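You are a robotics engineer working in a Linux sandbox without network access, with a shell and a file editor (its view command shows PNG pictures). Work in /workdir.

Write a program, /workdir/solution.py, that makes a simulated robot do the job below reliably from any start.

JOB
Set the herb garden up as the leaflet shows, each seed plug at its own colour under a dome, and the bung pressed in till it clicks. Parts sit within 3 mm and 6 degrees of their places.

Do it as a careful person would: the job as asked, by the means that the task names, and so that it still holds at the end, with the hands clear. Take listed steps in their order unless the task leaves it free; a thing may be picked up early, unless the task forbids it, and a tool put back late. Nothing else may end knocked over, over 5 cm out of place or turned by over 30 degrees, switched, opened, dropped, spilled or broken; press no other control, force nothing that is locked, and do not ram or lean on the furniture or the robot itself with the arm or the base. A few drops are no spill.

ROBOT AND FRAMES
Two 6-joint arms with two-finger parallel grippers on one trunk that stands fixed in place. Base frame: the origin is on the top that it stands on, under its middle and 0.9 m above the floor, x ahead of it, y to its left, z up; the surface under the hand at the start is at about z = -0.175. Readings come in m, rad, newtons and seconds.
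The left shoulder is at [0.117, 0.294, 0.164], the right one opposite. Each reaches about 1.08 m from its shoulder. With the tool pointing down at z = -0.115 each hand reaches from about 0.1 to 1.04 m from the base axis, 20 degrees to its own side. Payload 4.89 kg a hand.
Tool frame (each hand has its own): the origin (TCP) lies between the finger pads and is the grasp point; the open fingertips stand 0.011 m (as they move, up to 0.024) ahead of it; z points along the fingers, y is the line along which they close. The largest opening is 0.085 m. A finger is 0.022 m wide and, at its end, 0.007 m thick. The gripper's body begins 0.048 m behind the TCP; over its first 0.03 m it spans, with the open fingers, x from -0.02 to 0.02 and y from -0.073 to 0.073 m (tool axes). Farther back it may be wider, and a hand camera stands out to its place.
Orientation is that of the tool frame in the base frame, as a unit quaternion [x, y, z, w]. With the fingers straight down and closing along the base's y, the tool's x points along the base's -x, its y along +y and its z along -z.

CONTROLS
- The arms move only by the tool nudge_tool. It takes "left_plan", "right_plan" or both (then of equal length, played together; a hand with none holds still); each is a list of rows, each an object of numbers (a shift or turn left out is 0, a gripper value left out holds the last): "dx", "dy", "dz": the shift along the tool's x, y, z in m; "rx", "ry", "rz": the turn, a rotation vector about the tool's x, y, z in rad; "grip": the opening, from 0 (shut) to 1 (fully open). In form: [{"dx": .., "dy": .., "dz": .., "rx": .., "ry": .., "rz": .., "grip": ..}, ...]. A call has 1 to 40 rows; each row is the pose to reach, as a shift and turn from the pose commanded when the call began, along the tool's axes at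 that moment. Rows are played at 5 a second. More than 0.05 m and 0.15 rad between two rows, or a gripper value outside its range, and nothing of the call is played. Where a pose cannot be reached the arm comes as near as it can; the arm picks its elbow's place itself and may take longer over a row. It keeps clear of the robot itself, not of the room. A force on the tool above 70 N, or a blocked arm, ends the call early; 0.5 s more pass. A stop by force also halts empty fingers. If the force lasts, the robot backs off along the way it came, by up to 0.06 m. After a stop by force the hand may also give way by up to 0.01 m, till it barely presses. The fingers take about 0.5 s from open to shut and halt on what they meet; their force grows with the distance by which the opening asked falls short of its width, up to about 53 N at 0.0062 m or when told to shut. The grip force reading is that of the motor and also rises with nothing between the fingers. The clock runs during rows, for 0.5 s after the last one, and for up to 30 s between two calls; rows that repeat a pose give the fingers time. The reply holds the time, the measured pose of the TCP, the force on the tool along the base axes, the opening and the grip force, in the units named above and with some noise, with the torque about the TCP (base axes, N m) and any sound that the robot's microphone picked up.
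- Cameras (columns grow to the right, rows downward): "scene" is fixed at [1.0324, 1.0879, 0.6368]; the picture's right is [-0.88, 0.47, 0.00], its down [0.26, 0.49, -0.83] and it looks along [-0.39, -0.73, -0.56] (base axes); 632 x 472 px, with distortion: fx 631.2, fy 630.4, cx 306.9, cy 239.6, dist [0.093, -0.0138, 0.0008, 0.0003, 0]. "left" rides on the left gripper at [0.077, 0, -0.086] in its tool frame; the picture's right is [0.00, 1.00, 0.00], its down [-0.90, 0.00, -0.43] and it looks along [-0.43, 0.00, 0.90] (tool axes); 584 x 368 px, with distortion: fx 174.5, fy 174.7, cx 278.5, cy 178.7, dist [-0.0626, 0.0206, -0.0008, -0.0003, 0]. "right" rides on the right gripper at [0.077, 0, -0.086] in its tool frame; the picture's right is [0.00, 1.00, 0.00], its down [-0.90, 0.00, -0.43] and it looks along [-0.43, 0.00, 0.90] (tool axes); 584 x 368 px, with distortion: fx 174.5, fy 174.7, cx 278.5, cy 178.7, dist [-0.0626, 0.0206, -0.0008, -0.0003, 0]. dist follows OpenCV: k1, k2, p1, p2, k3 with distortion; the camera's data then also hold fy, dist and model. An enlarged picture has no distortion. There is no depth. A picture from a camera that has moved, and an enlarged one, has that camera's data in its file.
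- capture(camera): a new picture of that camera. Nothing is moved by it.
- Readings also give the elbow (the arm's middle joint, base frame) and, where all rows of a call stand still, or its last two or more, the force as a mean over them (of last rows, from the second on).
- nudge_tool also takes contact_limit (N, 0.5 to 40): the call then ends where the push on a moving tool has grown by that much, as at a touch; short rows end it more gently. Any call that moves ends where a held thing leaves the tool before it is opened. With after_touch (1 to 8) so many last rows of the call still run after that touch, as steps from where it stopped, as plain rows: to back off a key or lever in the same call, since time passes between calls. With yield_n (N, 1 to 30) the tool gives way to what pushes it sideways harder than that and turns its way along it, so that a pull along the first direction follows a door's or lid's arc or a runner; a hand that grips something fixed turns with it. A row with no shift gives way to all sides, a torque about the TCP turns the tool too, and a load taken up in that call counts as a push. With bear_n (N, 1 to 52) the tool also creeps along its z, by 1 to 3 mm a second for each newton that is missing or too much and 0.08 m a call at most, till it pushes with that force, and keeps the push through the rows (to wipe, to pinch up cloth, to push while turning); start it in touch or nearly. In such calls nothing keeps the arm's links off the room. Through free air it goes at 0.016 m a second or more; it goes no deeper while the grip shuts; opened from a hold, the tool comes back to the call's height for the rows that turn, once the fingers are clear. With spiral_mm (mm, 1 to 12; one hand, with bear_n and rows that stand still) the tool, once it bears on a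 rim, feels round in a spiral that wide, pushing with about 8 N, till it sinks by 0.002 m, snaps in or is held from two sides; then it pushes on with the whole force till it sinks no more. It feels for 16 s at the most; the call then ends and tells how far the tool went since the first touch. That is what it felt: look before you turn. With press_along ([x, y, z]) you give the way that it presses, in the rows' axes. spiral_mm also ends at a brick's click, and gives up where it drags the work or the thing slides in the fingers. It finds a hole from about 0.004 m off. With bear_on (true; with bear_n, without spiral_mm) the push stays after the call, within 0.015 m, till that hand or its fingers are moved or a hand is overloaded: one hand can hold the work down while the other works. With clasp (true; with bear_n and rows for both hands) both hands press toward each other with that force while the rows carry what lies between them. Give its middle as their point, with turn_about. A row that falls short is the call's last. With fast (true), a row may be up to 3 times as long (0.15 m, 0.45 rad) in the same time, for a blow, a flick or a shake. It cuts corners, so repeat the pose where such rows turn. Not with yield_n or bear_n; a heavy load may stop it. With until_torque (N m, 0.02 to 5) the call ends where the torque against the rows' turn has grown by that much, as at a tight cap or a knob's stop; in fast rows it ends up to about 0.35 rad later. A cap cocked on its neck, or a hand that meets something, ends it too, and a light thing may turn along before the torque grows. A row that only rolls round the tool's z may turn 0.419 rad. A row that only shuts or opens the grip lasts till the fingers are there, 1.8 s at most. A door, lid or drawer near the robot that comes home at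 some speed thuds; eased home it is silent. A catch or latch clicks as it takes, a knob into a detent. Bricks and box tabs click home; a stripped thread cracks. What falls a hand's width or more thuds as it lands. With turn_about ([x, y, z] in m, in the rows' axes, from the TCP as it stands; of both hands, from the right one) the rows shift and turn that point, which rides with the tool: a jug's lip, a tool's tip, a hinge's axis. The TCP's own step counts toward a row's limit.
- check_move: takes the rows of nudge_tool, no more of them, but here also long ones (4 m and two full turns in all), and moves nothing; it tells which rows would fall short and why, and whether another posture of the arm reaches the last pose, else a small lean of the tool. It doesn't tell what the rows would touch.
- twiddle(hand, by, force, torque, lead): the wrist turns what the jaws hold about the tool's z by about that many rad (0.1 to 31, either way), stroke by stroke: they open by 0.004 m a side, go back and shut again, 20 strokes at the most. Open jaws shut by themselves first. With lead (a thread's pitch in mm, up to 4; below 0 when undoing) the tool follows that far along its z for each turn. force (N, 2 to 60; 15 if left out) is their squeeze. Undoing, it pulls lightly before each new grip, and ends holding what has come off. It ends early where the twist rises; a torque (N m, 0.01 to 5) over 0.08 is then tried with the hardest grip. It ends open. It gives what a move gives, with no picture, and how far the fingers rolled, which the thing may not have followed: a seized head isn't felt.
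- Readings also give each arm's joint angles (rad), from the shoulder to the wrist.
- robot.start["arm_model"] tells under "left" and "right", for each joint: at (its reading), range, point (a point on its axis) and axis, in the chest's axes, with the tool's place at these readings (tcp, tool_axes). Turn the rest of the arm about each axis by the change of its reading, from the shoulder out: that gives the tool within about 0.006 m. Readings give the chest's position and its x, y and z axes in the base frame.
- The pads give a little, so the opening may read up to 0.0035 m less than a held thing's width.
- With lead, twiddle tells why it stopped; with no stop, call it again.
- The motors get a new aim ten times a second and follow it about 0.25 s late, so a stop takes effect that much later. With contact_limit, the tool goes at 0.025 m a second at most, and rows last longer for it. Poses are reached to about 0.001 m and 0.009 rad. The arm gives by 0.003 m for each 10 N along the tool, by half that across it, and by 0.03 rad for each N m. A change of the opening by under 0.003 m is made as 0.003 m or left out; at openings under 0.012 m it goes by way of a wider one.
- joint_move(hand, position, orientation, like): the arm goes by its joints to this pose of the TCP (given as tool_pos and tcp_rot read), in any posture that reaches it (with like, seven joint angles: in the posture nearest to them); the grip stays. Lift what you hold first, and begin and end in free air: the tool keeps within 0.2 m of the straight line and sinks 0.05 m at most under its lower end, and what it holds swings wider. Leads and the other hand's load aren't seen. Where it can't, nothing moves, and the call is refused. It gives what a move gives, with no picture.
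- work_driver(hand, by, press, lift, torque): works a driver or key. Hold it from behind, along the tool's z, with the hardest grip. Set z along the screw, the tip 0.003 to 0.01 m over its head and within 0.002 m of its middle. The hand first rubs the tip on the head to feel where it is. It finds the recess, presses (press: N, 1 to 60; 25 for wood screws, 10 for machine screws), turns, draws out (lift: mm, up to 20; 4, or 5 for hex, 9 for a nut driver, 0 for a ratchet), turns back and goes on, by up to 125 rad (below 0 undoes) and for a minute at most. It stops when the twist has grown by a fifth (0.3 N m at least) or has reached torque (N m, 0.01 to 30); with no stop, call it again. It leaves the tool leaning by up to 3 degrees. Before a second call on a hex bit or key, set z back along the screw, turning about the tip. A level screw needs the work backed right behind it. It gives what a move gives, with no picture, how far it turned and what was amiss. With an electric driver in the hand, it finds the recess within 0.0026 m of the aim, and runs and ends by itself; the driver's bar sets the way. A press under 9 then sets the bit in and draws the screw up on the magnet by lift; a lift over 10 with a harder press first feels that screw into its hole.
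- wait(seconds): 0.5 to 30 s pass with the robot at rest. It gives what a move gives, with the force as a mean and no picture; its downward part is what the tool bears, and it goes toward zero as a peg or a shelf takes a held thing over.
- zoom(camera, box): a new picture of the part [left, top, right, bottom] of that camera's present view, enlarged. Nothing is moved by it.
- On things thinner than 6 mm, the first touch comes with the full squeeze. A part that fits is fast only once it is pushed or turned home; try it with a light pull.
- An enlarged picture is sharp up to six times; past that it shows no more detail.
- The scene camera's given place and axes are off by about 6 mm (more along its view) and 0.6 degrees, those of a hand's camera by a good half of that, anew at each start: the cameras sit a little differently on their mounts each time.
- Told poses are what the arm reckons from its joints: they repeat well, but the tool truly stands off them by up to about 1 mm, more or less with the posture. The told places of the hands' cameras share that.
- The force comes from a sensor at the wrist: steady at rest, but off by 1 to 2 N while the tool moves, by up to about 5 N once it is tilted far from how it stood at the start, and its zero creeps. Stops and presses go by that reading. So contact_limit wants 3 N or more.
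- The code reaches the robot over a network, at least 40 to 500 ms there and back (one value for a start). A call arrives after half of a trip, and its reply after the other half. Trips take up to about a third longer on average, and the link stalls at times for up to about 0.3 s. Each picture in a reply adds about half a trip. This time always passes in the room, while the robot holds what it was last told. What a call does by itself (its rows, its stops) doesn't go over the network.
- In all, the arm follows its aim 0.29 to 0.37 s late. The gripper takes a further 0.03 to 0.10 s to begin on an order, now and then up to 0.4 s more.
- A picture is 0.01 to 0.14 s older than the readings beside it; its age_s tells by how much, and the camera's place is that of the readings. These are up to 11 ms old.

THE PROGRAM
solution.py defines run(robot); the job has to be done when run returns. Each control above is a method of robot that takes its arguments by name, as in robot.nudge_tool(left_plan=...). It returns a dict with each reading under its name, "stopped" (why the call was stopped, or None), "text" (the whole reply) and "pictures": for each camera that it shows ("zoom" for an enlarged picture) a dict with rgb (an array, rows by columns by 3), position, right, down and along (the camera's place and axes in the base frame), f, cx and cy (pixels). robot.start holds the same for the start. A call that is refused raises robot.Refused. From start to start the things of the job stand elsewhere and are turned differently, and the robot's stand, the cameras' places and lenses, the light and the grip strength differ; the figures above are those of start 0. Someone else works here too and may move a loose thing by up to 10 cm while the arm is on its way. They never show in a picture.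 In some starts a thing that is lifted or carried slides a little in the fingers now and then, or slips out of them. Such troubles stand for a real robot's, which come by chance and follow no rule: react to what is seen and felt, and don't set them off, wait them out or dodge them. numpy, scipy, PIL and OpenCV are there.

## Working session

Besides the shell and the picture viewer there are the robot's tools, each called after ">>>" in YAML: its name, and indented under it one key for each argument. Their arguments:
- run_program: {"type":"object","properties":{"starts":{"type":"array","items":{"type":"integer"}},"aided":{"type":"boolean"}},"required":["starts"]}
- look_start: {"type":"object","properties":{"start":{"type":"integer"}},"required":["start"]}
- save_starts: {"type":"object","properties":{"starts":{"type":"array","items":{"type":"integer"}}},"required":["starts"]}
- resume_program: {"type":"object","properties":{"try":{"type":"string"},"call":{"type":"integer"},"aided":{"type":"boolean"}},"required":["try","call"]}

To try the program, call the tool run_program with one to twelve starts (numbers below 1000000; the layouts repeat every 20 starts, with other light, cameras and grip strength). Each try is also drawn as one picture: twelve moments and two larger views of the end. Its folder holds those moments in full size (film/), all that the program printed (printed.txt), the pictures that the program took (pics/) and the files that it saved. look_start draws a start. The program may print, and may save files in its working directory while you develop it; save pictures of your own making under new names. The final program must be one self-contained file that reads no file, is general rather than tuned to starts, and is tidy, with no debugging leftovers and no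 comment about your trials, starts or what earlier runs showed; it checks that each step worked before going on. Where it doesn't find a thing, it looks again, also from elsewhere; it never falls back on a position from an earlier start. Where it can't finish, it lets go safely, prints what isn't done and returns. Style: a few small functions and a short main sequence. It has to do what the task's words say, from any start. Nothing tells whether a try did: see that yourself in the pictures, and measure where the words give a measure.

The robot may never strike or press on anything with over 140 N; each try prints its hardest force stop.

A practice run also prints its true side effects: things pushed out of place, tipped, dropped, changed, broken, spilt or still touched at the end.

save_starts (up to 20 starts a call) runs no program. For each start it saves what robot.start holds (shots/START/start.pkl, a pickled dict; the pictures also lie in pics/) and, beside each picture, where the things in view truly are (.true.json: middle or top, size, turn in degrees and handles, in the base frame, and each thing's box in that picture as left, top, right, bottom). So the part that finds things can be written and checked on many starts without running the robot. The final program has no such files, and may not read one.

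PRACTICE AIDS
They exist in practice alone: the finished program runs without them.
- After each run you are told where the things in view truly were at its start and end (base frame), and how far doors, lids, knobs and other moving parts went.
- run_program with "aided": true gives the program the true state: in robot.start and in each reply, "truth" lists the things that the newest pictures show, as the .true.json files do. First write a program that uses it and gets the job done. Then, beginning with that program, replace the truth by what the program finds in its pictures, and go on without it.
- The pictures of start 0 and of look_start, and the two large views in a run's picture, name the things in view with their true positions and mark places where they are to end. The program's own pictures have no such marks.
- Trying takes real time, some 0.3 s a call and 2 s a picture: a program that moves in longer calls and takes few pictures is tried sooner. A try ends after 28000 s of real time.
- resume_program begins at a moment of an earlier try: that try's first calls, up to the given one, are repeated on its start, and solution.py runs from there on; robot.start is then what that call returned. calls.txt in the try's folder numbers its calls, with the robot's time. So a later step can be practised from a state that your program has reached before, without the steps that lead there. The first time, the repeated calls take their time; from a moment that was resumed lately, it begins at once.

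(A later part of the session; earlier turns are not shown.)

```bash
cd /workdir && cat src/b_sight.py
```

```text
# ---------------------------------------------------------------- sight

# likely errors: shift along x, y, z, turn about x, y, z, size, and squeeze along y
STANDING = np.array([20 * MM, 20 * MM, 3 * MM, 0, 0, .2, 0, 0])
LOOSE = np.array([20 * MM, 20 * MM, 3 * MM, 0, 0, .2, .02, 0])
FALLEN = np.array([20 * MM, 20 * MM, 20 * MM, .3, .3, .3, 0, 0])
SEATED = np.array([4 * MM, 4 * MM, 0, 0, 0, .02, 0, 0])
PLACED = np.array([2 * MM, 2 * MM, 2 * MM, .03, .03, .03, .01, 0])
IN_HAND = np.array([1.5 * MM, .5 * MM, 3 * MM, .01, .06, .01, .03, .1])
MOUNTING = np.array([4 * MM, 4 * MM, 8 * MM, .008, .008, .008])


def finger_reach(opening):
    """How far the fingertips stand ahead of the TCP."""
    return np.interp(opening / MM, (0, 13, 26, 43, 60, 85), (24.1, 24.6, 23.9, 22.4, 19.3, 11.1)) * MM


def grain(image, floor):
    """Per pixel, the doubled direction of the edge's normal as a complex number; its size is near 1 on a clear edge."""
    x, y = cv2.Sobel(image, -1, 1, 0, scale=1 / 8), cv2.Sobel(image, -1, 0, 1, scale=1 / 8)
    xx, yy, xy = (cv2.GaussianBlur(cv2.transform(a * b, np.ones((1, 3))), (0, 0), .9) for a, b in ((x, x), (y, y), (x, y)))
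    return (xx - yy + 2j * xy) / (xx + yy + floor)


class View:
    """A picture of a hand camera. The correction to its told frame is shared by all its pictures."""

    def __init__(self, picture, tool, opening, correction):
        self.told = np.eye(4)
        self.told[:3] = np.transpose([picture[key] for key in ('right', 'down', 'along', 'position')])
        self.correction = correction
        self.focus = np.array([picture['f'], picture.get('fy', picture['f'])])
        self.centre = np.array([picture['cx'], picture['cy']])
        self.bend = picture.get('dist', np.zeros(5))
        rgb = np.asarray(picture['rgb'], np.float32) / 255
        self.size = np.array(rgb.shape[1::-1])
        self.image = cv2.GaussianBlur(np.sqrt(rgb) * 255, (0, 0), .8)
        self.hsv = cv2.cvtColor(cv2.GaussianBlur(rgb, (0, 0), .8), cv2.COLOR_RGB2HSV)
        self.clear = self.past_fingers(inverse(tool) @ self.told, opening)
        hue, saturation, value = self.hsv.transpose(2, 0, 1)
        self.masks = np.dstack([(abs((hue - h + 180) % 360 - 180) <= spread) & (s0 <= saturation) & (saturation <= s1)
                                & (v0 <= value) & (value <= v1 + .01) for h, spread, s0, s1, v0, v1 in COLOURS.values()])
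        self.near = cv2.dilate(self.masks.astype(np.uint8), np.ones((5, 5), np.uint8))
        self.grain = grain(self.image, 4)

    def past_fingers(self, mount, opening):
        """The pixels whose line of sight passes the gripper."""
        u, v = np.meshgrid(*map(np.arange, self.size))
        rays = np.dstack([(np.dstack([u, v]) - self.centre) / self.focus, np.ones(u.shape)]) @ mount[:3, :3].T
        length = (mount[0, 3] - 15 * MM) / np.maximum(-rays[..., 0], 1e-6)
        y, z = 1.4 * length * rays[..., 1], mount[2, 3] + length * rays[..., 2]
        return (z > finger_reach(opening) + 3 * MM) | ((abs(y) < opening / 2) & (z > -30 * MM))

    def plain(self):
        """The same picture with colours left out of account, which glare and shade would spoil."""
        view = copy(self)
        view.near = np.ones_like(self.near)
        return view

    def without(self, things):
        """The same picture with the edges of these things struck out."""
        struck = np.zeros(self.clear.shape, np.uint8)
        for thing in things:
            points, tangents, _ = self.facing(thing, [other for other in things if other is not thing])
            ends = self.project(points[:, None] + tangents[:, None] * np.array([[-1], [1]]) * thing.shape.pitch)
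            cv2.polylines(struck, np.int32(np.clip(ends, -1e4, 1e4).round()), False, 1, 4)
        view = copy(self)
        view.near = self.near * (1 - struck)[..., None]
        return view

    @property
    def pose(self):
        return self.told @ frame(self.correction[:3], self.correction[3:])

    def project(self, points):
        local = carry(inverse(self.pose), points)
        flat = local[..., :2] / np.maximum(local[..., 2:], MM)
        if self.bend[0]:
            k1, k2, p1, p2, _ = self.bend
            square = (flat ** 2).sum(-1, keepdims=True)
            flat = flat * (1 + k1 * square + k2 * square ** 2 + 2 * (flat @ (p2, p1))[..., None]) + square * (p2, p1)
        return flat * self.focus + self.centre

    def read(self, pixels, *layer):
        """The index of these pixels and whether each shows the room."""
        inside = np.clip(pixels, 2, self.size - 3)
        u, v = np.moveaxis(np.rint(inside).astype(int), -1, 0)
        return (v, u), self.clear[v, u] & (inside == pixels).all(-1)

    def sample(self, layers, points):
        index, seen = self.read(self.project(points))
        return layers[index], seen

    def pixel(self, point):
        """The size of a pixel at this point."""
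        return max(carry(inverse(self.pose), point)[2], .05) / self.focus[0]

    def facing(self, thing, others=()):
        """Points, tangents and colours of the edges that face the camera."""
        eye = self.pose[:3, 3]
        rows = thing.shape.edges(carry(inverse(thing.pose), eye))
        points = carry(thing.pose, rows[:, :3])
        sight = unit(eye - points)
        free = ~np.any([other.hides(points, sight, .03 * (other is not thing)) for other in (thing, *others)], axis=0)
        return points[free], rows[free, 3:6] @ thing.pose[:3, :3].T, rows[free, 6].astype(int)

    def normals(self, points, tangents):
        along = self.project(points + 1e-4 * tangents) - self.project(points)
        return np.exp(1j * np.arctan2(along[:, 0], -along[:, 1]))

    def edges(self, thing, others=()):
        """The same, with the normals in the picture in place of the tangents."""
        points, tangents, colours = self.facing(thing, others)
        return points, self.normals(points, tangents), colours

    def telling(self, thing, others=()):
        """Points, tangents, colours and weights of edges; the outline counts most, and all directions count alike."""
        points, tangents, colours = self.facing(thing, others)
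        sight = unit(points - self.pose[:3, 3])
        across = np.cross(sight, tangents)
        aside = unit(across)
        depths = np.linspace(-1, 1, 21)[:, None, None] * thing.shape.span * sight
        outer = np.any([thing.distance(points + side * aside + depths).min(0) > 0 for side in (-MM, MM)], axis=0)
        weights = np.where(outer, 1, .4) * (across ** 2).sum(1)
        weights /= (abs(aside @ aside.T) > .85) @ weights + 8
        return points, tangents, colours, weights

    def evidence(self, pixels, normals, colours):
        """How clearly each pixel shows an edge of that direction and colour, and whether it is in view."""
        index, seen = self.read(pixels)
        return (self.grain[index] / normals ** 2).real * self.near[(*index, colours)] * seen, seen

    def match(self, thing, width, others):
        """Shifts the thing's edges as a whole onto the picture's, then pairs each point with an edge near it."""
        points, normals, colours = self.edges(thing, others)
        pixels = self.project(points)
        width = np.clip(width / self.pixel(thing.pose[:3, 3]), 1.5, 60)
        if width > 3 and len(points):
            spokes = pixels - pixels.mean(0)
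            spokes /= np.linalg.norm(spokes, axis=1).max() + 1
            moves = np.array(list(product(*[np.linspace(-1, 1, 2 * min(int(width / 1.5), n) + 1) for n in (12, 12, 3)])))
            trials = pixels + width * (moves[:, None, :2] + .6 * moves[:, None, 2:] * spokes)
            scores = self.evidence(trials[:, ::2], normals[::2], colours[::2])[0].sum(1)
            pixels, width = trials[np.argmax(scores * (1 - .1 * (moves ** 2).sum(1)))], max(3, width / 3)
        seen = self.read(pixels)[1]
        points, pixels, normals = points[seen], pixels[seen], normals[seen]
        steps = np.arange(-np.ceil(width) - 1, np.ceil(width) + 1.1, .5)
        probes = (pixels @ (1, 1j))[:, None] + normals[:, None] * (steps[:, None] + (-1.5j, 0, 1.5j)).ravel()
        if not len(points):
            return points, pixels, pixels, np.zeros(0)
        profile = cv2.remap(self.image, np.float32(probes.real), np.float32(probes.imag), cv2.INTER_LINEAR,
                            borderMode=cv2.BORDER_REPLICATE).reshape(len(points), -1, 3, 3).mean(2)
        slope, steps = np.linalg.norm(profile[:, 2:] - profile[:, :-2], axis=2), steps[1:-1]
        best = np.clip(np.argmax(slope * np.exp(-.7 * (steps / width) ** 2), axis=1), 1, len(steps) - 2)
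        before, peak, after = (slope[np.arange(len(points)), best + k] for k in (-1, 0, 1))
        offset = steps[best] + .5 * np.clip(.5 * (before - after) / np.minimum(before - 2 * peak + after, -1e-6), -1, 1)
        normals = np.c_[normals.real, normals.imag]
        weights = peak ** 2 / (peak ** 2 + 25) * (peak >= np.maximum(before, after))
        return carry(inverse(thing.pose), points), pixels + offset[:, None] * normals, normals, weights


def judge(thing, views, others=(), doubt=.15):
    """How well the pictures show the thing, from 0 to 1. The doubt counts against one that is mostly out of view."""
    total = np.zeros(2)
    for view in views:
        points, normals, colours = view.edges(thing, others)
        count = max(len(points), .3 * len(thing.shape.rims))
        total += np.sum(view.evidence(view.project(points), normals, colours), axis=1) / count
    return total[0] / (total[1] + doubt * len(views))


def all_round(thing, views, others):
    """Like judge, but less easily taken in by clutter."""
    total = np.zeros(2)
    for view in views:
        points, tangents, colours, weights = view.telling(thing, others)
        evidence, seen = view.evidence(view.project(points), view.normals(points, tangents), colours)
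        total += np.array([evidence, seen * (.3 + .7 * view.sample(view.near[..., -1], points)[0])]) @ weights
    return total[0] / (total[1] + .3 * len(views))


def crowned(shape, views, places):
    """For a round part that stands at these places, the share of the pictures that show the colour of its top."""
    if shape.turns:
        return 1
    shown, seen = np.swapaxes([view.sample(view.near[..., shape.colours[-1]], places[..., None, :] + shape.crown)
                               for view in views], 0, 1)
    return np.minimum(2 * (shown * seen).mean(-1), 1).sum(0) / np.maximum(seen.any(-1).sum(0), 1)


def fit(thing, views, widths, freedom, others=(), pivot=None, camera=None):
    """Moves the thing onto its edges, which are sought within ever smaller widths (mm).

    Freedom holds its likely errors about the pivot. A camera's correction, if given, is fitted along with it.
    """
    first = thing.pose
    pivot = frame(first[:3, 3]) if pivot is None else pivot
    scale = np.r_[freedom, [] if camera is None else MOUNTING]
    scale[5] *= thing.shape.turns > 0 or abs(first[2, 2]) < .9
    state = np.r_[np.zeros(8), [] if camera is None else camera / MOUNTING]

    def apply(change):
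        size = np.diag(1 + change[6] * np.array([1, 1, 1, 0]) - (0, change[7], 0, 0))
        thing.pose = pivot @ frame(change[:3], change[3:6]) @ size @ inverse(pivot) @ first
        if camera is not None:
            camera[:] = change[8:]

    def misfit(state):
        apply(state * scale)
        return np.concatenate([((view.project(carry(thing.pose, points)) - pixels) * normals).sum(1)
                               for view, (points, pixels, normals, _) in zip(views, pairs)])

    for width in widths:
        pairs = [view.match(thing, width * MM, others) for view in views]
        strength = np.concatenate([pair[3] for pair in pairs])
        slack = np.concatenate([np.full(len(pair[3]), max(.6, .15 * width * MM / view.pixel(first[:3, 3])))
                                for view, pair in zip(views, pairs)])
        slopes = np.transpose([misfit(state + step) - misfit(state) for step in 1e-3 * np.eye(len(state))]) / 1e-3
        for _ in range(5):
            error = misfit(state)
            weighted = slopes.T * strength / (slack ** 2 + error ** 2) / 4
            state = state - np.linalg.solve(weighted @ slopes + np.eye(len(state)), weighted @ error + state)
        apply(state * scale)
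    thing.score = judge(thing, views, others)
    state[6:8] = 0
    apply(state * scale)
    return thing


def ground(centre, reach, step, height):
    """A square grid of points at one height."""
    x, y = np.meshgrid(*[np.arange(c - reach, c + reach + step / 2, step) for c in centre[:2]])
    return np.dstack([x, y, np.full(x.shape, height)])


def around(centre, reach):
    """The corners of a level square."""
    return ground(centre, reach, 2 * reach, centre[2]).reshape(-1, 3)


def table_height(views, guess):
    """The height at which the pictures agree best."""
    def agreement(height):
        grid = ground(np.mean([view.pose[:3, 3] for view in views], axis=0), .55, 5 * MM, height)
        total = count = 0
        for view in views:
            colour, seen = view.sample(cv2.GaussianBlur(view.image, (0, 0), 1), grid)
            detail = colour - cv2.GaussianBlur(colour, (0, 0), 2)
            total = total + detail / (np.linalg.norm(detail, axis=2, keepdims=True) + 2) * seen[..., None]
            count = count + (np.linalg.norm(detail, axis=2) / (np.linalg.norm(detail, axis=2) + 2) * seen) ** 2
        return ((total ** 2).sum() - count.sum()) / count.sum()
    return max(guess + np.arange(-.2, .2, 5 * MM), key=agreement)


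def edge_map(views, grid, colour):
    """The grain of the level plane through the grid, beside one colour, as a mean over the pictures."""
    total, count = 0, .3 * np.sqrt(len(views))
    for view in views:
        pixels = np.float32(view.project(grid))
        seen = view.read(pixels)[1]
        if seen.any():
            stretch = np.median(np.linalg.norm(np.gradient(pixels, axis=0), axis=2)[seen])
            image = cv2.GaussianBlur(view.image, (0, 0), stretch / 2)
            near = cv2.blur(np.float32(view.near[..., colour]), (int(2 * stretch) | 1,) * 2)
            total = total + grain(cv2.remap(image, pixels, None, cv2.INTER_LINEAR, borderMode=cv2.BORDER_REPLICATE), 12) \
                * (cv2.remap(near, pixels, None, cv2.INTER_NEAREST) > .1) * seen
            count = count + seen
    return np.complex64(total / count * np.ones(grid.shape[:2]))


def correlate(field, offsets, tangents, weights=1):
    """For each cell of an edge map, the support for edges at these offsets from it."""
    cells, along = np.rint(offsets[:, :2]).astype(int), tangents[:, :2] @ (1, 1j)
    half = abs(cells).max(initial=0)
    kernel = np.zeros((2 * half + 1,) * 2, np.complex64)
    np.add.at(kernel, (cells[:, 1] + half, cells[:, 0] + half), -weights * np.exp(2j * np.angle(along)))
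    return sum(cv2.filter2D(part(field).copy(), -1, part(kernel).copy(), borderType=cv2.BORDER_CONSTANT)
               for part in (np.real, np.imag))


def find(kind, views, level, count, centre=(.45, 0), reach=.8):
    """Candidates for things of one kind that stand on the level, the likeliest first."""
    shape = SHAPES[kind]
    step = np.clip(shape.radius / 24, 2 * MM, 9 * MM)
    model = Thing(kind, shape.stance)
    points, tangents = model.points(), shape.rims[:, 3:6] @ shape.stance[:3, :3].T
    heights = np.round(points[:, 2] / (2 * step)) * 2 * step
    usable = (abs(tangents[:, 2]) < .1) & (model.distance(points + 2 * MM * UP) > .5 * MM)
    yaws = np.arange(0, 2 * PI / shape.turns, 1.3 * step / shape.radius) if shape.turns else [0]
    grid = ground(centre, reach, step, level)
    scores = np.zeros((len(yaws), *grid.shape[:2]), np.float32)
    for height, colour in set(zip(heights[usable], shape.rims[usable, 6])):
        group = usable & (heights == height) & (shape.rims[:, 6] == colour)
        field = edge_map(views, grid + (0, 0, points[group, 2].mean()), int(colour))
        for score, yaw in zip(scores, yaws):
            score += correlate(field, carry(spin(yaw), points[group]) / step, carry(spin(yaw), tangents[group]))
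    scores *= crowned(shape, views, grid) / usable.sum()
    peaks = np.argwhere((scores == maximum_filter(scores, (len(yaws) // 8 + 1, 7, 7), mode='wrap')) & (scores > .1))
    found = [Thing(kind, frame(grid[row, column], (0, 0, yaws[turn])) @ shape.stance)
             for turn, row, column in peaks[np.argsort(-scores[tuple(peaks.T)])[:count]]]
    for thing in found:
        fit(thing, views, max(shape.radius / MM, 20) / np.array([6, 12, 24, 48, 80]), STANDING)
        thing.score *= crowned(shape, views, thing.pose[:3, 3])
    return sorted(found, key=lambda thing: -thing.score)


def tumbles(kind, step):
    """The ways in which a part may lie after a fall."""
    shape = SHAPES[kind]
    angle = 3 * max(step, 1.7 * MM) / shape.span
    for tilt in {'post': (PI / 2, 1.3, 1, 0), 'deck': (0,), 'lamp': (0,)}.get(kind, np.linspace(0, PI, int(PI / angle) + 1)):
        count = int(2 * PI / angle * (1 if shape.turns else np.sin(tilt))) + 1
        for yaw in np.arange(count) * 2 * PI / count:
            yield spin(yaw) @ frame(turn=(0, tilt, 0)) @ frame(-shape.middle)


def find_fallen(kind, view, centre, reach, count):
    """Rough candidates for a part that lies in any way on the level of the centre."""
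    shape, eye = SHAPES[kind], view.pose[:3, 3]
    step = 3 * MM if shape.turns else np.clip(reach / 70, 1.2 * MM, 2.2 * MM)
    middle = centre + min(shape.radius, .015) * UP
    grid = ground(middle, reach + shape.span, step, middle[2])
    fields = {colour: edge_map([view], grid, colour) for colour in set(shape.colours)}

    def flat(points):
        return eye + (points - eye) * (middle[2] - eye[2]) / (points[..., 2:] - eye[2])

    def laid(turn, point):
        """The part turned so, resting on the level, with its middle on the line of sight to the point."""
        height = centre[2] - Thing(kind, turn).points()[:, 2].min()
        return Thing(kind, frame(eye + (point - eye) * (height - eye[2]) / (point[2] - eye[2])) @ turn)

    turns, scores = list(tumbles(kind, step)), []
    for turn in turns:
        points, tangents, colours, weights = view.telling(laid(turn, middle))
        offsets, tangents = (flat(points) - middle) / step, flat(points + 1e-4 * tangents) - flat(points)
        scores.append(sum(correlate(field, *(rows[colours == colour] for rows in (offsets, tangents, weights)))
                          for colour, field in fields.items()) / (weights.sum() + .4))
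    scores = np.array(scores) * (np.linalg.norm(grid - middle, axis=2) < reach * 1.2)
    axes, found = np.array(turns)[:, :3, 0 if shape.turns == 1 else 2], []
    while len(found) < count and scores.max() > .1:
        turn, row, column = np.unravel_index(scores.argmax(), scores.shape)
        found.append(laid(turns[turn], grid[row, column]))
        alike = axes @ axes[turn] > (.8 if reach < .1 else -2)
        scores[alike, max(row - 5, 0):row + 6, max(column - 5, 0):column + 6] = 0
    return found
```

```bash
cd /workdir && cat src/c_arm.py src/d_job.py
```

```text
# ---------------------------------------------------------------- arms

DOWN = np.diag([-1., 1, -1, 1])
WIDEST = .0852
GIVE = np.array([.15, .15, .3]) * MM     # of a hand that points down, for each newton


def pointing(place, yaw, lean=0):
    """A tool frame that points down, leant about the line along which the fingers close."""
    return frame(place, (0, 0, yaw)) @ frame(turn=(0, lean, 0)) @ DOWN


def heading(pose):
    return np.arctan2(-pose[0, 1], pose[1, 1])


def lean_of(pose):
    return np.arctan2(pose[2, 0], -pose[2, 2])


def between(start, end, step, angle=.13):
    """Poses along the straight way from start (left out) to end."""
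    change = inverse(start) @ end
    turn = turn_of(change)
    count = int(max(np.linalg.norm(change[:3, 3]) / step, np.linalg.norm(turn) / angle)) + 1
    return [start @ frame(change[:3, 3] * k / count, turn * k / count) for k in range(1, count + 1)]


def row(change):
    return dict(zip(('dx', 'dy', 'dz', 'rx', 'ry', 'rz'), np.r_[change[:3, 3], turn_of(change)].tolist()))


def gripper_balls(opening):
    """Balls (x, y, z, radius) that cover the gripper and its camera, in the tool frame."""
    half, tip = opening / MM / 2, finger_reach(opening) / MM
    finger = [(half, tip), (half + 7, tip), (half + 13, tip - 7), (half + 13, tip - 18), (half + 13, tip - 29),
              (half + 13, tip - 40), (half + 22, tip - 43), (half + 31, tip - 47)]
    balls = [(x, side * y, z, 0) for x in (-11, 0, 11) for side in (-1, 1) for y, z in finger]
    balls += [(0, side * y, z, 20) for side in (-1, 1) for y, z in ((half + 14, tip - 62), (50, -70), (50, -92))]
    balls += [(0, 0, -70, 22), (0, 0, -115, 42), (-40, 0, -110, 28), (55, 0, -108, 30), (82, 0, -104, 32)]
    return np.array(balls) * MM


class Arm:
    """One arm. Both share the dictionary of newest readings."""

    def __init__(self, robot, name, readings):
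        self.robot, self.name, self.readings = robot, name, readings
        self.side = 1 if name == 'left' else -1
        self.base = np.add(robot.start['chest position'], robot.start['arm_model'][name]['point'][0])
        self.correction = np.zeros(6)
        self.lens = View(robot.start['pictures'][name], self.pose, self.opening, np.zeros(6))
        self.mount = inverse(self.pose) @ self.lens.told
        self.rests = []                 # poses out of the other arm's way, each with its balls
        self.held = self.hold = None    # the thing in the fingers and its frame in the tool's
        self.grasp = self.origin = None
        self.clicked = False

    @property
    def pose(self):
        result = frame(self.readings[self.name + '_tool_pos'])
        result[:3, :3] = Rotation.from_quat(self.readings[self.name + '_tcp_rot']).as_matrix()
        return result

    @property
    def opening(self):
        return self.readings[self.name + '_opening']

    @property
    def force(self):
        return np.array(self.readings[self.name + '_wrist_force'])

    def balls(self, tool, opening):
        """Balls that cover the arm with the tool at this pose, and the wrist's roll; None out of reach."""
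        wrist = tool[:3, 3] - .242 * tool[:3, 2]
        span = wrist - self.base
        if np.hypot(*span[:2]) < .25:
            return None
        swing = np.arctan2(span[1], span[0]) + self.side * np.arcsin(.1333 / np.hypot(*span[:2]))
        out = np.array([np.cos(swing), np.sin(swing), 0])
        inward = self.side * np.cross(out, UP)
        link = self.side * np.cross(inward, tool[:3, 2])
        link /= np.linalg.norm(link)
        knuckle = wrist - .1 * link
        reach = complex((knuckle - self.base) @ out, knuckle[2] - self.base[2])
        roll = np.arctan2(link @ tool[:3, 1], -link @ tool[:3, 0])
        if not .2 < abs(reach) < .8 or abs(roll) > 2.9:
            return None
        rise = np.angle(reach) + np.arccos((abs(reach) ** 2 + .425 ** 2 - .392 ** 2) / (2 * .425 * abs(reach)))
        elbow = self.base + .425 * (np.cos(rise) * out + np.sin(rise) * UP)
        limbs = [(wrist, tool[:3, 3] - .15 * tool[:3, 2], .05), (knuckle + .015 * inward, wrist, .058),
                 (knuckle - .15 * inward, knuckle, .058), (elbow, knuckle - .127 * inward, .058),
                 (self.base + .138 * inward, elbow + .138 * inward, .072), (self.base, self.base + .16 * inward, .08)]
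        hand = gripper_balls(opening)
        return np.vstack([np.c_[carry(tool, hand[:, :3]), hand[:, 3]]]
                         + [np.c_[np.linspace(a, b, 6), np.full(6, r)] for a, b, r in limbs]), roll

    def sweep(self, start, end):
        """Poses along an arc round the arm's base, with the wrist rolling within its range."""
        def polar(pose):
            place = complex(*(pose[:2, 3] - self.base[:2]))
            swing = np.angle(place) + self.side * np.arcsin(min(.1333 / abs(place), 1))
            return np.r_[np.angle(place), abs(place), pose[2, 3], swing + wrap(heading(pose) - swing),
                         turn_of(spin(-heading(pose)) @ pose @ DOWN)]
        a, b = polar(start), polar(end)
        change = abs(b - a)
        count = int(max((change[0] * max(a[1], b[1]) + change[1] + change[2]) / .04, change[3:].sum() / .135)) + 1
        return [frame((self.base[0] + r * np.cos(az), self.base[1] + r * np.sin(az), z), (0, 0, yaw))
                @ frame(turn=tilt) @ DOWN for az, r, z, yaw, *tilt in np.linspace(a, b, count + 1)[1:]]

    def nudge(self, rows, **options):
        before = self.pose
        reply = self.robot.nudge_tool(**{self.name + '_plan': rows}, **options)
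        self.readings.update(reply)
        self.clicked |= any(sound in reply.get('heard', '') for sound in ('snap', 'click'))
        if self.held and not self.grasp.is_made(self.opening):
            kind, self.held = self.held.kind, None
            raise Slipped(Thing(kind, self.pose @ self.hold), Thing(kind, before @ self.hold))
        return reply

    def follow(self, poses, opening=None, **options):
        """Plays the poses and tells whether it got through them."""
        size = 38 if options else 20
        for first in range(0, len(poses), size):
            part = between(self.pose, poses[first], .045, .145) + poses[first + 1:first + size]
            rows = [row(inverse(self.pose) @ pose) for pose in part]
            if opening is not None:
                rows[0]['grip'] = float(np.clip(opening / WIDEST, 0, 1))
            if self.nudge(rows, **options)['stopped'] or gap(self.pose, part[-1]) > 15 * MM:
                return False
        return True

    def move(self, goal, opening=None):
        return self.follow(between(self.pose, goal, .03) + [goal] * 2, opening)

    def settle(self, goal):
        """Moves to the goal and takes out what is left of the error."""
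        for _ in range(3):
            if not self.move(goal) or (gap(self.pose, goal) < .3 * MM
                                       and np.linalg.norm(turn_of(inverse(goal) @ self.pose)) < .004):
                break

    def feel(self, goal, force, step=2 * MM):
        """Goes slowly to the goal and tells whether it met something on the way."""
        return not self.follow(between(self.pose, goal, step), contact_limit=force)

    def grip(self, opening):
        self.nudge([{'grip': float(np.clip(opening / WIDEST, 0, 1))}] * 2)

    def wiggle(self):
        """Feels round for the mouth of the hole on whose rim the held part stands."""
        self.nudge([{}] * 2, bear_n=10, spiral_mm=3, press_along=(-self.pose[2, :3]).tolist())

    def press(self):
        """Presses down ever harder until there is a click, and keeps the tool from wandering under the load."""
        spot, zero = self.pose[:3, 3], self.force

        def push(newtons):
            shift = GIVE * (self.force - zero - newtons * UP) + (spot - self.pose[:3, 3]) * (1, 1, 0)
            self.nudge([row(frame(shift @ self.pose[:3, :3]))] * 2)

        for newtons in range(7, 57, 7):
            if not self.clicked:
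                push(newtons)
        push(0)
        push(0)

    def look(self, points=None):
        """A picture of the hand's camera, enlarged round the points if any are given."""
        if points is None:
            picture = self.robot.capture(camera=self.name)['pictures'][self.name]
        else:
            self.lens.told = self.pose @ self.mount
            size, pixels = self.lens.size, np.clip(self.lens.project(points), 0, self.lens.size)
            half = size * np.clip(((np.ptp(pixels, axis=0) + 12) / size).max(), 1 / 6, 1) / 2
            middle = np.clip((pixels.min(0) + pixels.max(0)) / 2, half, size - half)
            box = np.rint(np.r_[middle - half, middle + half]).astype(int).tolist()
            picture = self.robot.zoom(camera=self.name, box=box)['pictures']['zoom']
        return View(picture, self.pose, self.opening, self.correction)

    def viewpoint(self, target, distance, yaw, lean=0):
        """The tool pose from which the camera sees the target clear of the fingers."""
        tool = pointing((0, 0, 0), yaw, lean)
        return frame(target - carry(tool @ self.mount, distance * np.array([0, -.34, .94]))) @ tool


# ---------------------------------------------------------------- the table

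SMALL = ('pump', 'cup', 'dome', 'bung', *SEEDS)
BODY = Shape(cone('any', 60, 60, 0, 900), *[cone('any', 80, 80, 0, 230, 60, y) for y in (-420, 420)],
             block('any', 360, 3000, -900, -5))
HAND = len(gripper_balls(0))


class Bench:
    """The robot and what it knows of the table."""

    def __init__(self, robot):
        readings = dict(robot.start)
        self.arms = [Arm(robot, name, readings) for name in ('left', 'right')]
        self.loose, self.built, self.scenery = [], [], []
        self.missing = []   # loose things that are no longer where they were
        self.spots = []     # level places where a part may be put down
        self.level = None

    def other(self, arm):
        return self.arms[arm.side > 0]

    def cost(self, arm, tool, opening, margin=7 * MM, ignore=None):
        """Near 0 for an easy pose with the margin clear all round, over 1 where something would be touched."""
        posture = arm.balls(tool, opening)
        if posture is None:
            return 9
        balls, roll = posture
        room = [(thing.distance(balls[:, :3]) - balls[:, 3]).min()
                for thing in self.loose + self.built + self.scenery if thing is not ignore]
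        room += [(BODY.distance(balls[:HAND + 18, :3]) - balls[:HAND + 18, 3]).min(),
                 max((apart(balls, parked) - .03 for _, parked in self.other(arm).rests), default=1),
                 (balls[:, 2] - balls[:, 3]).min() - self.level + margin / 2]
        return min(max(1 - min(room) / margin, 0), 8) + .02 * abs(roll) + .2 * max(abs(roll) - 2.5, 0)

    def travel(self, arm, goal, opening=None):
        """Up, across above everything on the way, and down to the goal. Tells whether the hand got there."""
        start = arm.pose
        load = gripper_balls(arm.opening)[:48:4, :3]
        if arm.held:
            load = np.vstack([load, carry(arm.hold, arm.held.shape.rims[::2, :3])])

        def route(height):
            ends = [raised(pose, max(height - pose[2, 3], 0)) for pose in (start, goal)]
            return ends[:1] + arm.sweep(*ends)

        def is_clear(poses, limit):
            points = np.vstack([carry(pose, load) for pose in poses])
            return (points[:, 2].min() > self.level + .072
                    and all(thing.distance(points).min() > .022 for thing in self.loose + self.built)
                    and all(self.cost(arm, pose, arm.opening) < limit for pose in poses[1:]))

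        heights = np.arange(min(start[2, 3], goal[2, 3]), self.level + .42, .02)
        limits = (max(min(self.cost(arm, goal, arm.opening), .9) + .1, .5), .7)
        poses = next((route(height) for limit, height in product(limits, heights) if is_clear(route(height), limit)), None)
        if poses is None:
            return False
        self.make_way(arm, poses + [goal])
        if gap(arm.pose, start) > .02:
            return self.travel(arm, goal, opening)
        poses = between(start, poses[0], .03) + poses + poses[-1:] + between(poses[-1], goal, .03) + [goal] * 2
        return arm.follow(poses, opening) and gap(arm.pose, goal) < 6 * MM

    def make_way(self, arm, poses, mutual=True):
        """Sends the other arm to a rest from which it does not hinder these poses."""
        other = self.other(arm)
        needed = np.vstack([posture[0] for posture in (arm.balls(pose, .085) for pose in poses) if posture] or [[9] * 4])
        rest, _ = max(other.rests, key=lambda rest: min(apart(needed, rest[1]), .08) - .01 * gap(rest[0], other.pose))
        if gap(other.pose, rest) > .02:
            top = raised(other.pose, max(rest[2, 3] - other.pose[2, 3], 0))
            route = between(other.pose, top, .035) + [top] + other.sweep(top, rest) + [rest]
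            if mutual and any(gap(arm.pose, pose) < .02 for pose, _ in arm.rests):
                self.make_way(other, route, False)
            other.follow(route)

    def survey(self):
        """Finds the table, the leaflet and the tank, trues both cameras and notes the loose parts."""
        guess, views = self.arms[0].pose[2, 3] - .32, []
        for arm in self.arms:
            top = raised(arm.pose, .1)
            for yaw in (0, -1.4, 1.4):
                arm.move(top @ spin(yaw))
                views.append(arm.look())
        self.level = table_height(views, guess) - 4 * MM
        self.scenery = [thing for thing in find('leaflet', views, self.level, 20)
                        if thing.score > .25 and thing.pose[0, 3] > .12][:1]
        tank = next(iter(find('tank', views, self.level, 3)), None)
        if tank is None:
            raise Stuck('the tank was not found')
        self.built = [tank]
        for arm in self.arms:
            rests = [frame(arm.base * (1, 1, 0), (0, 0, arm.side * swing)) @ pointing((.44, 0, self.level + .4), 0)
                     for swing in (-.2, 0, .3, .6, .9)]
            rests = [pose for pose in rests if self.cost(arm, pose, .085, .025) < .5] or rests[:1]
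            arm.rests = [(pose, arm.balls(pose, .085)[0]) for pose in rests]
        for arm in self.arms:
            self.true_camera(arm, tank)
        self.level = tank.pose[2, 3]
        self.spots = [carry(tank.pose @ spin(k * PI / 4), (.2, 0, 0)) for k in range(8)]
        for thing in self.scenery:
            fit(thing, views, (12, 8, 4), STANDING + (0, 0, 0, .02, 0, 0, 0, 0))
        views = [view.without([tank]) for view in views]
        for kind in GRASPS:
            self.note(find(kind, views, self.level + 3 * MM, 8 if kind in ('cup', 'dome', 'post') else 4), .22)
        crowd = np.median([thing.middle for thing in self.loose if thing.kind in SMALL] or [tank.middle], axis=0)
        if view := self.visit(crowd, .36, .16):
            self.scan(view, SMALL, crowd, .22)
        return tank

    def true_camera(self, arm, tank):
        """Fits the camera's mounting to pictures of the tank from several sides."""
        views, middle = [], carry(tank.pose, (0, .01, .05))
        for yaw, lean in ((-1.9, .35), (-.6, -.35), (.6, .35), (1.9, -.35)):
            poses = [arm.viewpoint(middle, .3, yaw * turn, lean * tilt) for turn in (1, .6) for tilt in (1, -1, 0)]
            pose = next((pose for pose in poses if self.cost(arm, pose, .085, .02) < .5), None)
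            if pose is not None and self.travel(arm, pose):
                views.append(arm.look(tank.points()))
        if len(views) < 2 or fit(tank, views, (20, 12, 8, 5, 3, 2, 1.5, 1), STANDING, camera=arm.correction).score < .3:
            raise Stuck('the tank could not be measured')

    def note(self, found, least):
        """Enters good finds among the loose things, in the stead of what was noted at their places."""
        def weight(thing):
            return thing.score * (1.5 if thing.shape.turns == 1 or thing.tilt > .3 else 1)

        for thing in sorted(found, key=weight):
            if thing.score > least and not self.is_on_garden(thing) and not any(map(thing.overlaps, self.scenery)):
                rivals = [other for other in self.loose if thing.overlaps(other) or other.overlaps(thing)]
                if all((other.kind == thing.kind and other.tilt < .3) or weight(other) < weight(thing) for other in rivals):
                    self.loose = [other for other in self.loose if other not in rivals] + [thing]

    def scan(self, view, kinds, centre, reach):
        for kind in kinds:
            self.note(find(kind, [view], self.level + 3 * MM, 5, centre, reach), .33)

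    def visit(self, target, distance, reach, lean=0):
        """A picture of the target's surroundings, taken by an empty hand; None if neither gets there."""
        def effort(way):
            arm, pose = way
            return (self.cost(arm, pose, arm.opening, .02) + gap(arm.pose, pose) / 5 + abs(pose[1, 3] - arm.base[1]) / 4
                    + abs(wrap(heading(pose) - heading(arm.pose))) / 30)

        ways = [(arm, arm.viewpoint(target, distance, yaw, lean))
                for arm in self.arms if not arm.held for yaw in np.arange(-3, 3.1, .5)]
        for arm, pose in sorted(ways, key=effort)[:3]:
            if self.cost(arm, pose, arm.opening, .02) < .6 and self.travel(arm, pose):
                return arm.look(around(target, reach))
        return None

    def stereo(self, target, distance, reach):
        """Pictures of the target from two sides, as far as they can be had."""
        return [view for lean in (.35, -.35) if (view := self.visit(target, distance, reach, lean))]

    def is_possible(self, thing):
        """Whether the thing rests on something and runs into nothing."""
        points = thing.points()
        foot = points[:, 2].min() - self.level
        gaps = {other: other.distance(points) for other in self.built + self.loose + self.scenery}
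        hollow = ('deck', 'cup') if thing.kind in SEEDS else ('deck',)
        return (foot > -5 * MM and (foot < 17 * MM or min(map(min, gaps.values())) < 4 * MM)
                and all(np.mean(gaps[other] < -2 * MM) < .1 for other in gaps if other.kind not in hollow))

    def recheck(self, views, centre):
        """Follows the loose things round the centre; those that are gone are noted as missing."""
        for thing in [thing for thing in self.loose if np.linalg.norm(thing.middle - centre) < .16]:
            others = [other for other in self.built + self.loose if other is not thing]
            if any(view.sample(view.clear, thing.points())[1].all() for view in views):
                if fit(thing, [view.plain() for view in views], (8, 4, 2, 1), LOOSE, others).score < .3:
                    self.doubt(thing)

    def guesses(self, last, views, reach):
        """The poses in which a thing may lie near its last one, the likeliest first."""
        known, guide = self.built + self.loose, self.guide
        views = [view.without(known) for view in views]
        floors = [self.level + 3 * MM]
        if guide.distance(np.r_[last.middle[:2], guide.middle[2]]) < reach + .04:
            floors.append(guide.pose[2, 3] + (6 if guide.kind == 'deck' else 12) * MM)
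        found = [thing for view, floor in product(views, floors)
                 for thing in find_fallen(last.kind, view, np.r_[last.middle[:2], floor], reach, 6)]
        for thing in found + [last] * bool(views):
            fit(thing, views, (8, 5, 3, 1.5, 1, .6), FALLEN, self.built)
            steady = min(abs(thing.tilt - tilt) for tilt in (0, 1.37, 1.53, PI)) < .1
            thing.score = all_round(thing, views, known) * (1 if steady else .87)
        return sorted(filter(self.is_possible, found + [last] * bool(views)), key=lambda thing: -thing.score)

    def seek(self, last):
        """Looks for a thing that may now lie in any way near its last pose: first widely, then closely."""
        centre, span, spots = np.r_[last.middle[:2], self.level + .03], last.shape.span, []
        views = self.stereo(centre, .29, .15)
        self.recheck(views, centre)
        for rough in self.guesses(copy(last), views, .16):
            if rough.score > .15 and len(spots) < 3 and all(np.linalg.norm(rough.middle - spot) > .035 for spot in spots):
                spots.append(rough.middle)
                views = self.stereo(rough.middle, .18 + span, 1.3 * span + .015)
                for thing in self.guesses(rough, views, span / 2 + .01)[:1]:
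                    if thing.score > .42:
                        self.loose.append(thing)
                        return True
        return False

    def doubt(self, thing):
        """Strikes the thing off, to be looked for afresh."""
        self.loose.remove(thing)
        self.missing.append(thing)

    def candidates(self, kind):
        """The loose things of a kind. While none is known, the hands look over the table bit by bit."""
        for thing in [thing for thing in self.missing if thing.kind == kind]:
            self.missing.remove(thing)
            self.seek(thing)
        middle = self.built[0].pose[:3, 3]
        stations = sorted((np.array([x, y, self.level]) for x in (.1, .27, .44, .61, .78) for y in np.arange(-.5, .6, .25)),
                          key=lambda station: np.linalg.norm(station - middle))
        for closely, station in product((False, True), stations):
            if any(thing.kind == kind for thing in self.loose):
                break
            if closely:
                self.seek(Thing(kind, frame(station)))
            elif view := self.visit(station, .38, .12):
                self.scan(view, GRASPS, station, .22)
        return [thing for thing in self.loose if thing.kind == kind]

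    def is_on_garden(self, thing):
        return (abs(carry(inverse(self.built[0].pose), thing.middle)[:2]) < (.14, .08)).all()

    def take(self, thing):
        """Strikes the thing off, and remembers the level place that it leaves free."""
        self.loose.remove(thing)
        foot = thing.points()[:, 2].min()
        if foot < self.level + 8 * MM and thing.kind != 'post' and not self.is_on_garden(thing):
            offsets = [(-.06, 0, 0), (0, 0, 0), (.06, 0, 0)] if thing.kind == 'deck' else [thing.shape.middle]
            self.spots += [np.r_[spot[:2], foot] for spot in carry(thing.pose, offsets)]

    def free_spots(self, thing):
        """Level places near the thing with much room round them."""
        def room(spot):
            return min(other.distance(spot + .02 * UP) for other in self.loose + self.built + self.scenery if other is not thing)

        spots = sorted(self.spots, key=lambda spot: min(room(spot), .11) - .1 * np.linalg.norm(spot - thing.middle))
        return [spot for spot in spots[-4:] if room(spot) > .03]

    @property
    def guide(self):
        """The part by which the garden is followed."""
        return next((thing for thing in self.built if thing.kind == 'deck'), self.built[0])

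    def track(self, view, cover=()):
        """Follows the garden by its deck, should it have been nudged. Tells whether it is still about there."""
        guide = self.guide
        seen, others = Thing(guide.kind, guide.pose), [thing for thing in (*self.built, *cover) if thing is not guide]
        if guide.kind == 'deck':
            fit(seen, [view], (4, 2, 1, .6), SEATED, others=others)
        if judge(seen, [view], others, .03) < (.33 if guide.kind == 'deck' else .12):
            return False
        self.shift(seen.pose @ inverse(guide.pose))
        return True

    def shift(self, change):
        for thing in self.built:
            thing.pose = change @ thing.pose

    def regard(self):
        """A picture of the whole garden, which is searched for and measured anew."""
        tank, guide = self.built[0], self.guide
        for distance, reach in ((.3, .14), (.38, .22), (.44, .3)):
            view = self.visit(guide.pose[:3, 3], distance, reach)
            for seen in find(guide.kind, [view], guide.pose[2, 3], 4, guide.pose[:3, 3], .3) if view else ():
                seen.pose[2, 3] = guide.pose[2, 3]
                others = [Thing(thing.kind, seen.pose @ inverse(guide.pose) @ thing.pose)
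                          for thing in self.built if thing is not guide]
                if fit(seen, [view], (4, 2, 1, .6), SEATED, others=others).score > .4:
                    self.shift(seen.pose @ inverse(guide.pose))
                    fit(tank, [view], (1.5, 1, .6), SEATED, others=self.built[1:])
                    return view
        raise Stuck('the garden was lost from sight')


def apart(balls, others):
    return (np.linalg.norm(balls[:, None, :3] - others[:, :3], axis=2) - balls[:, 3:] - others[:, 3]).min()
```

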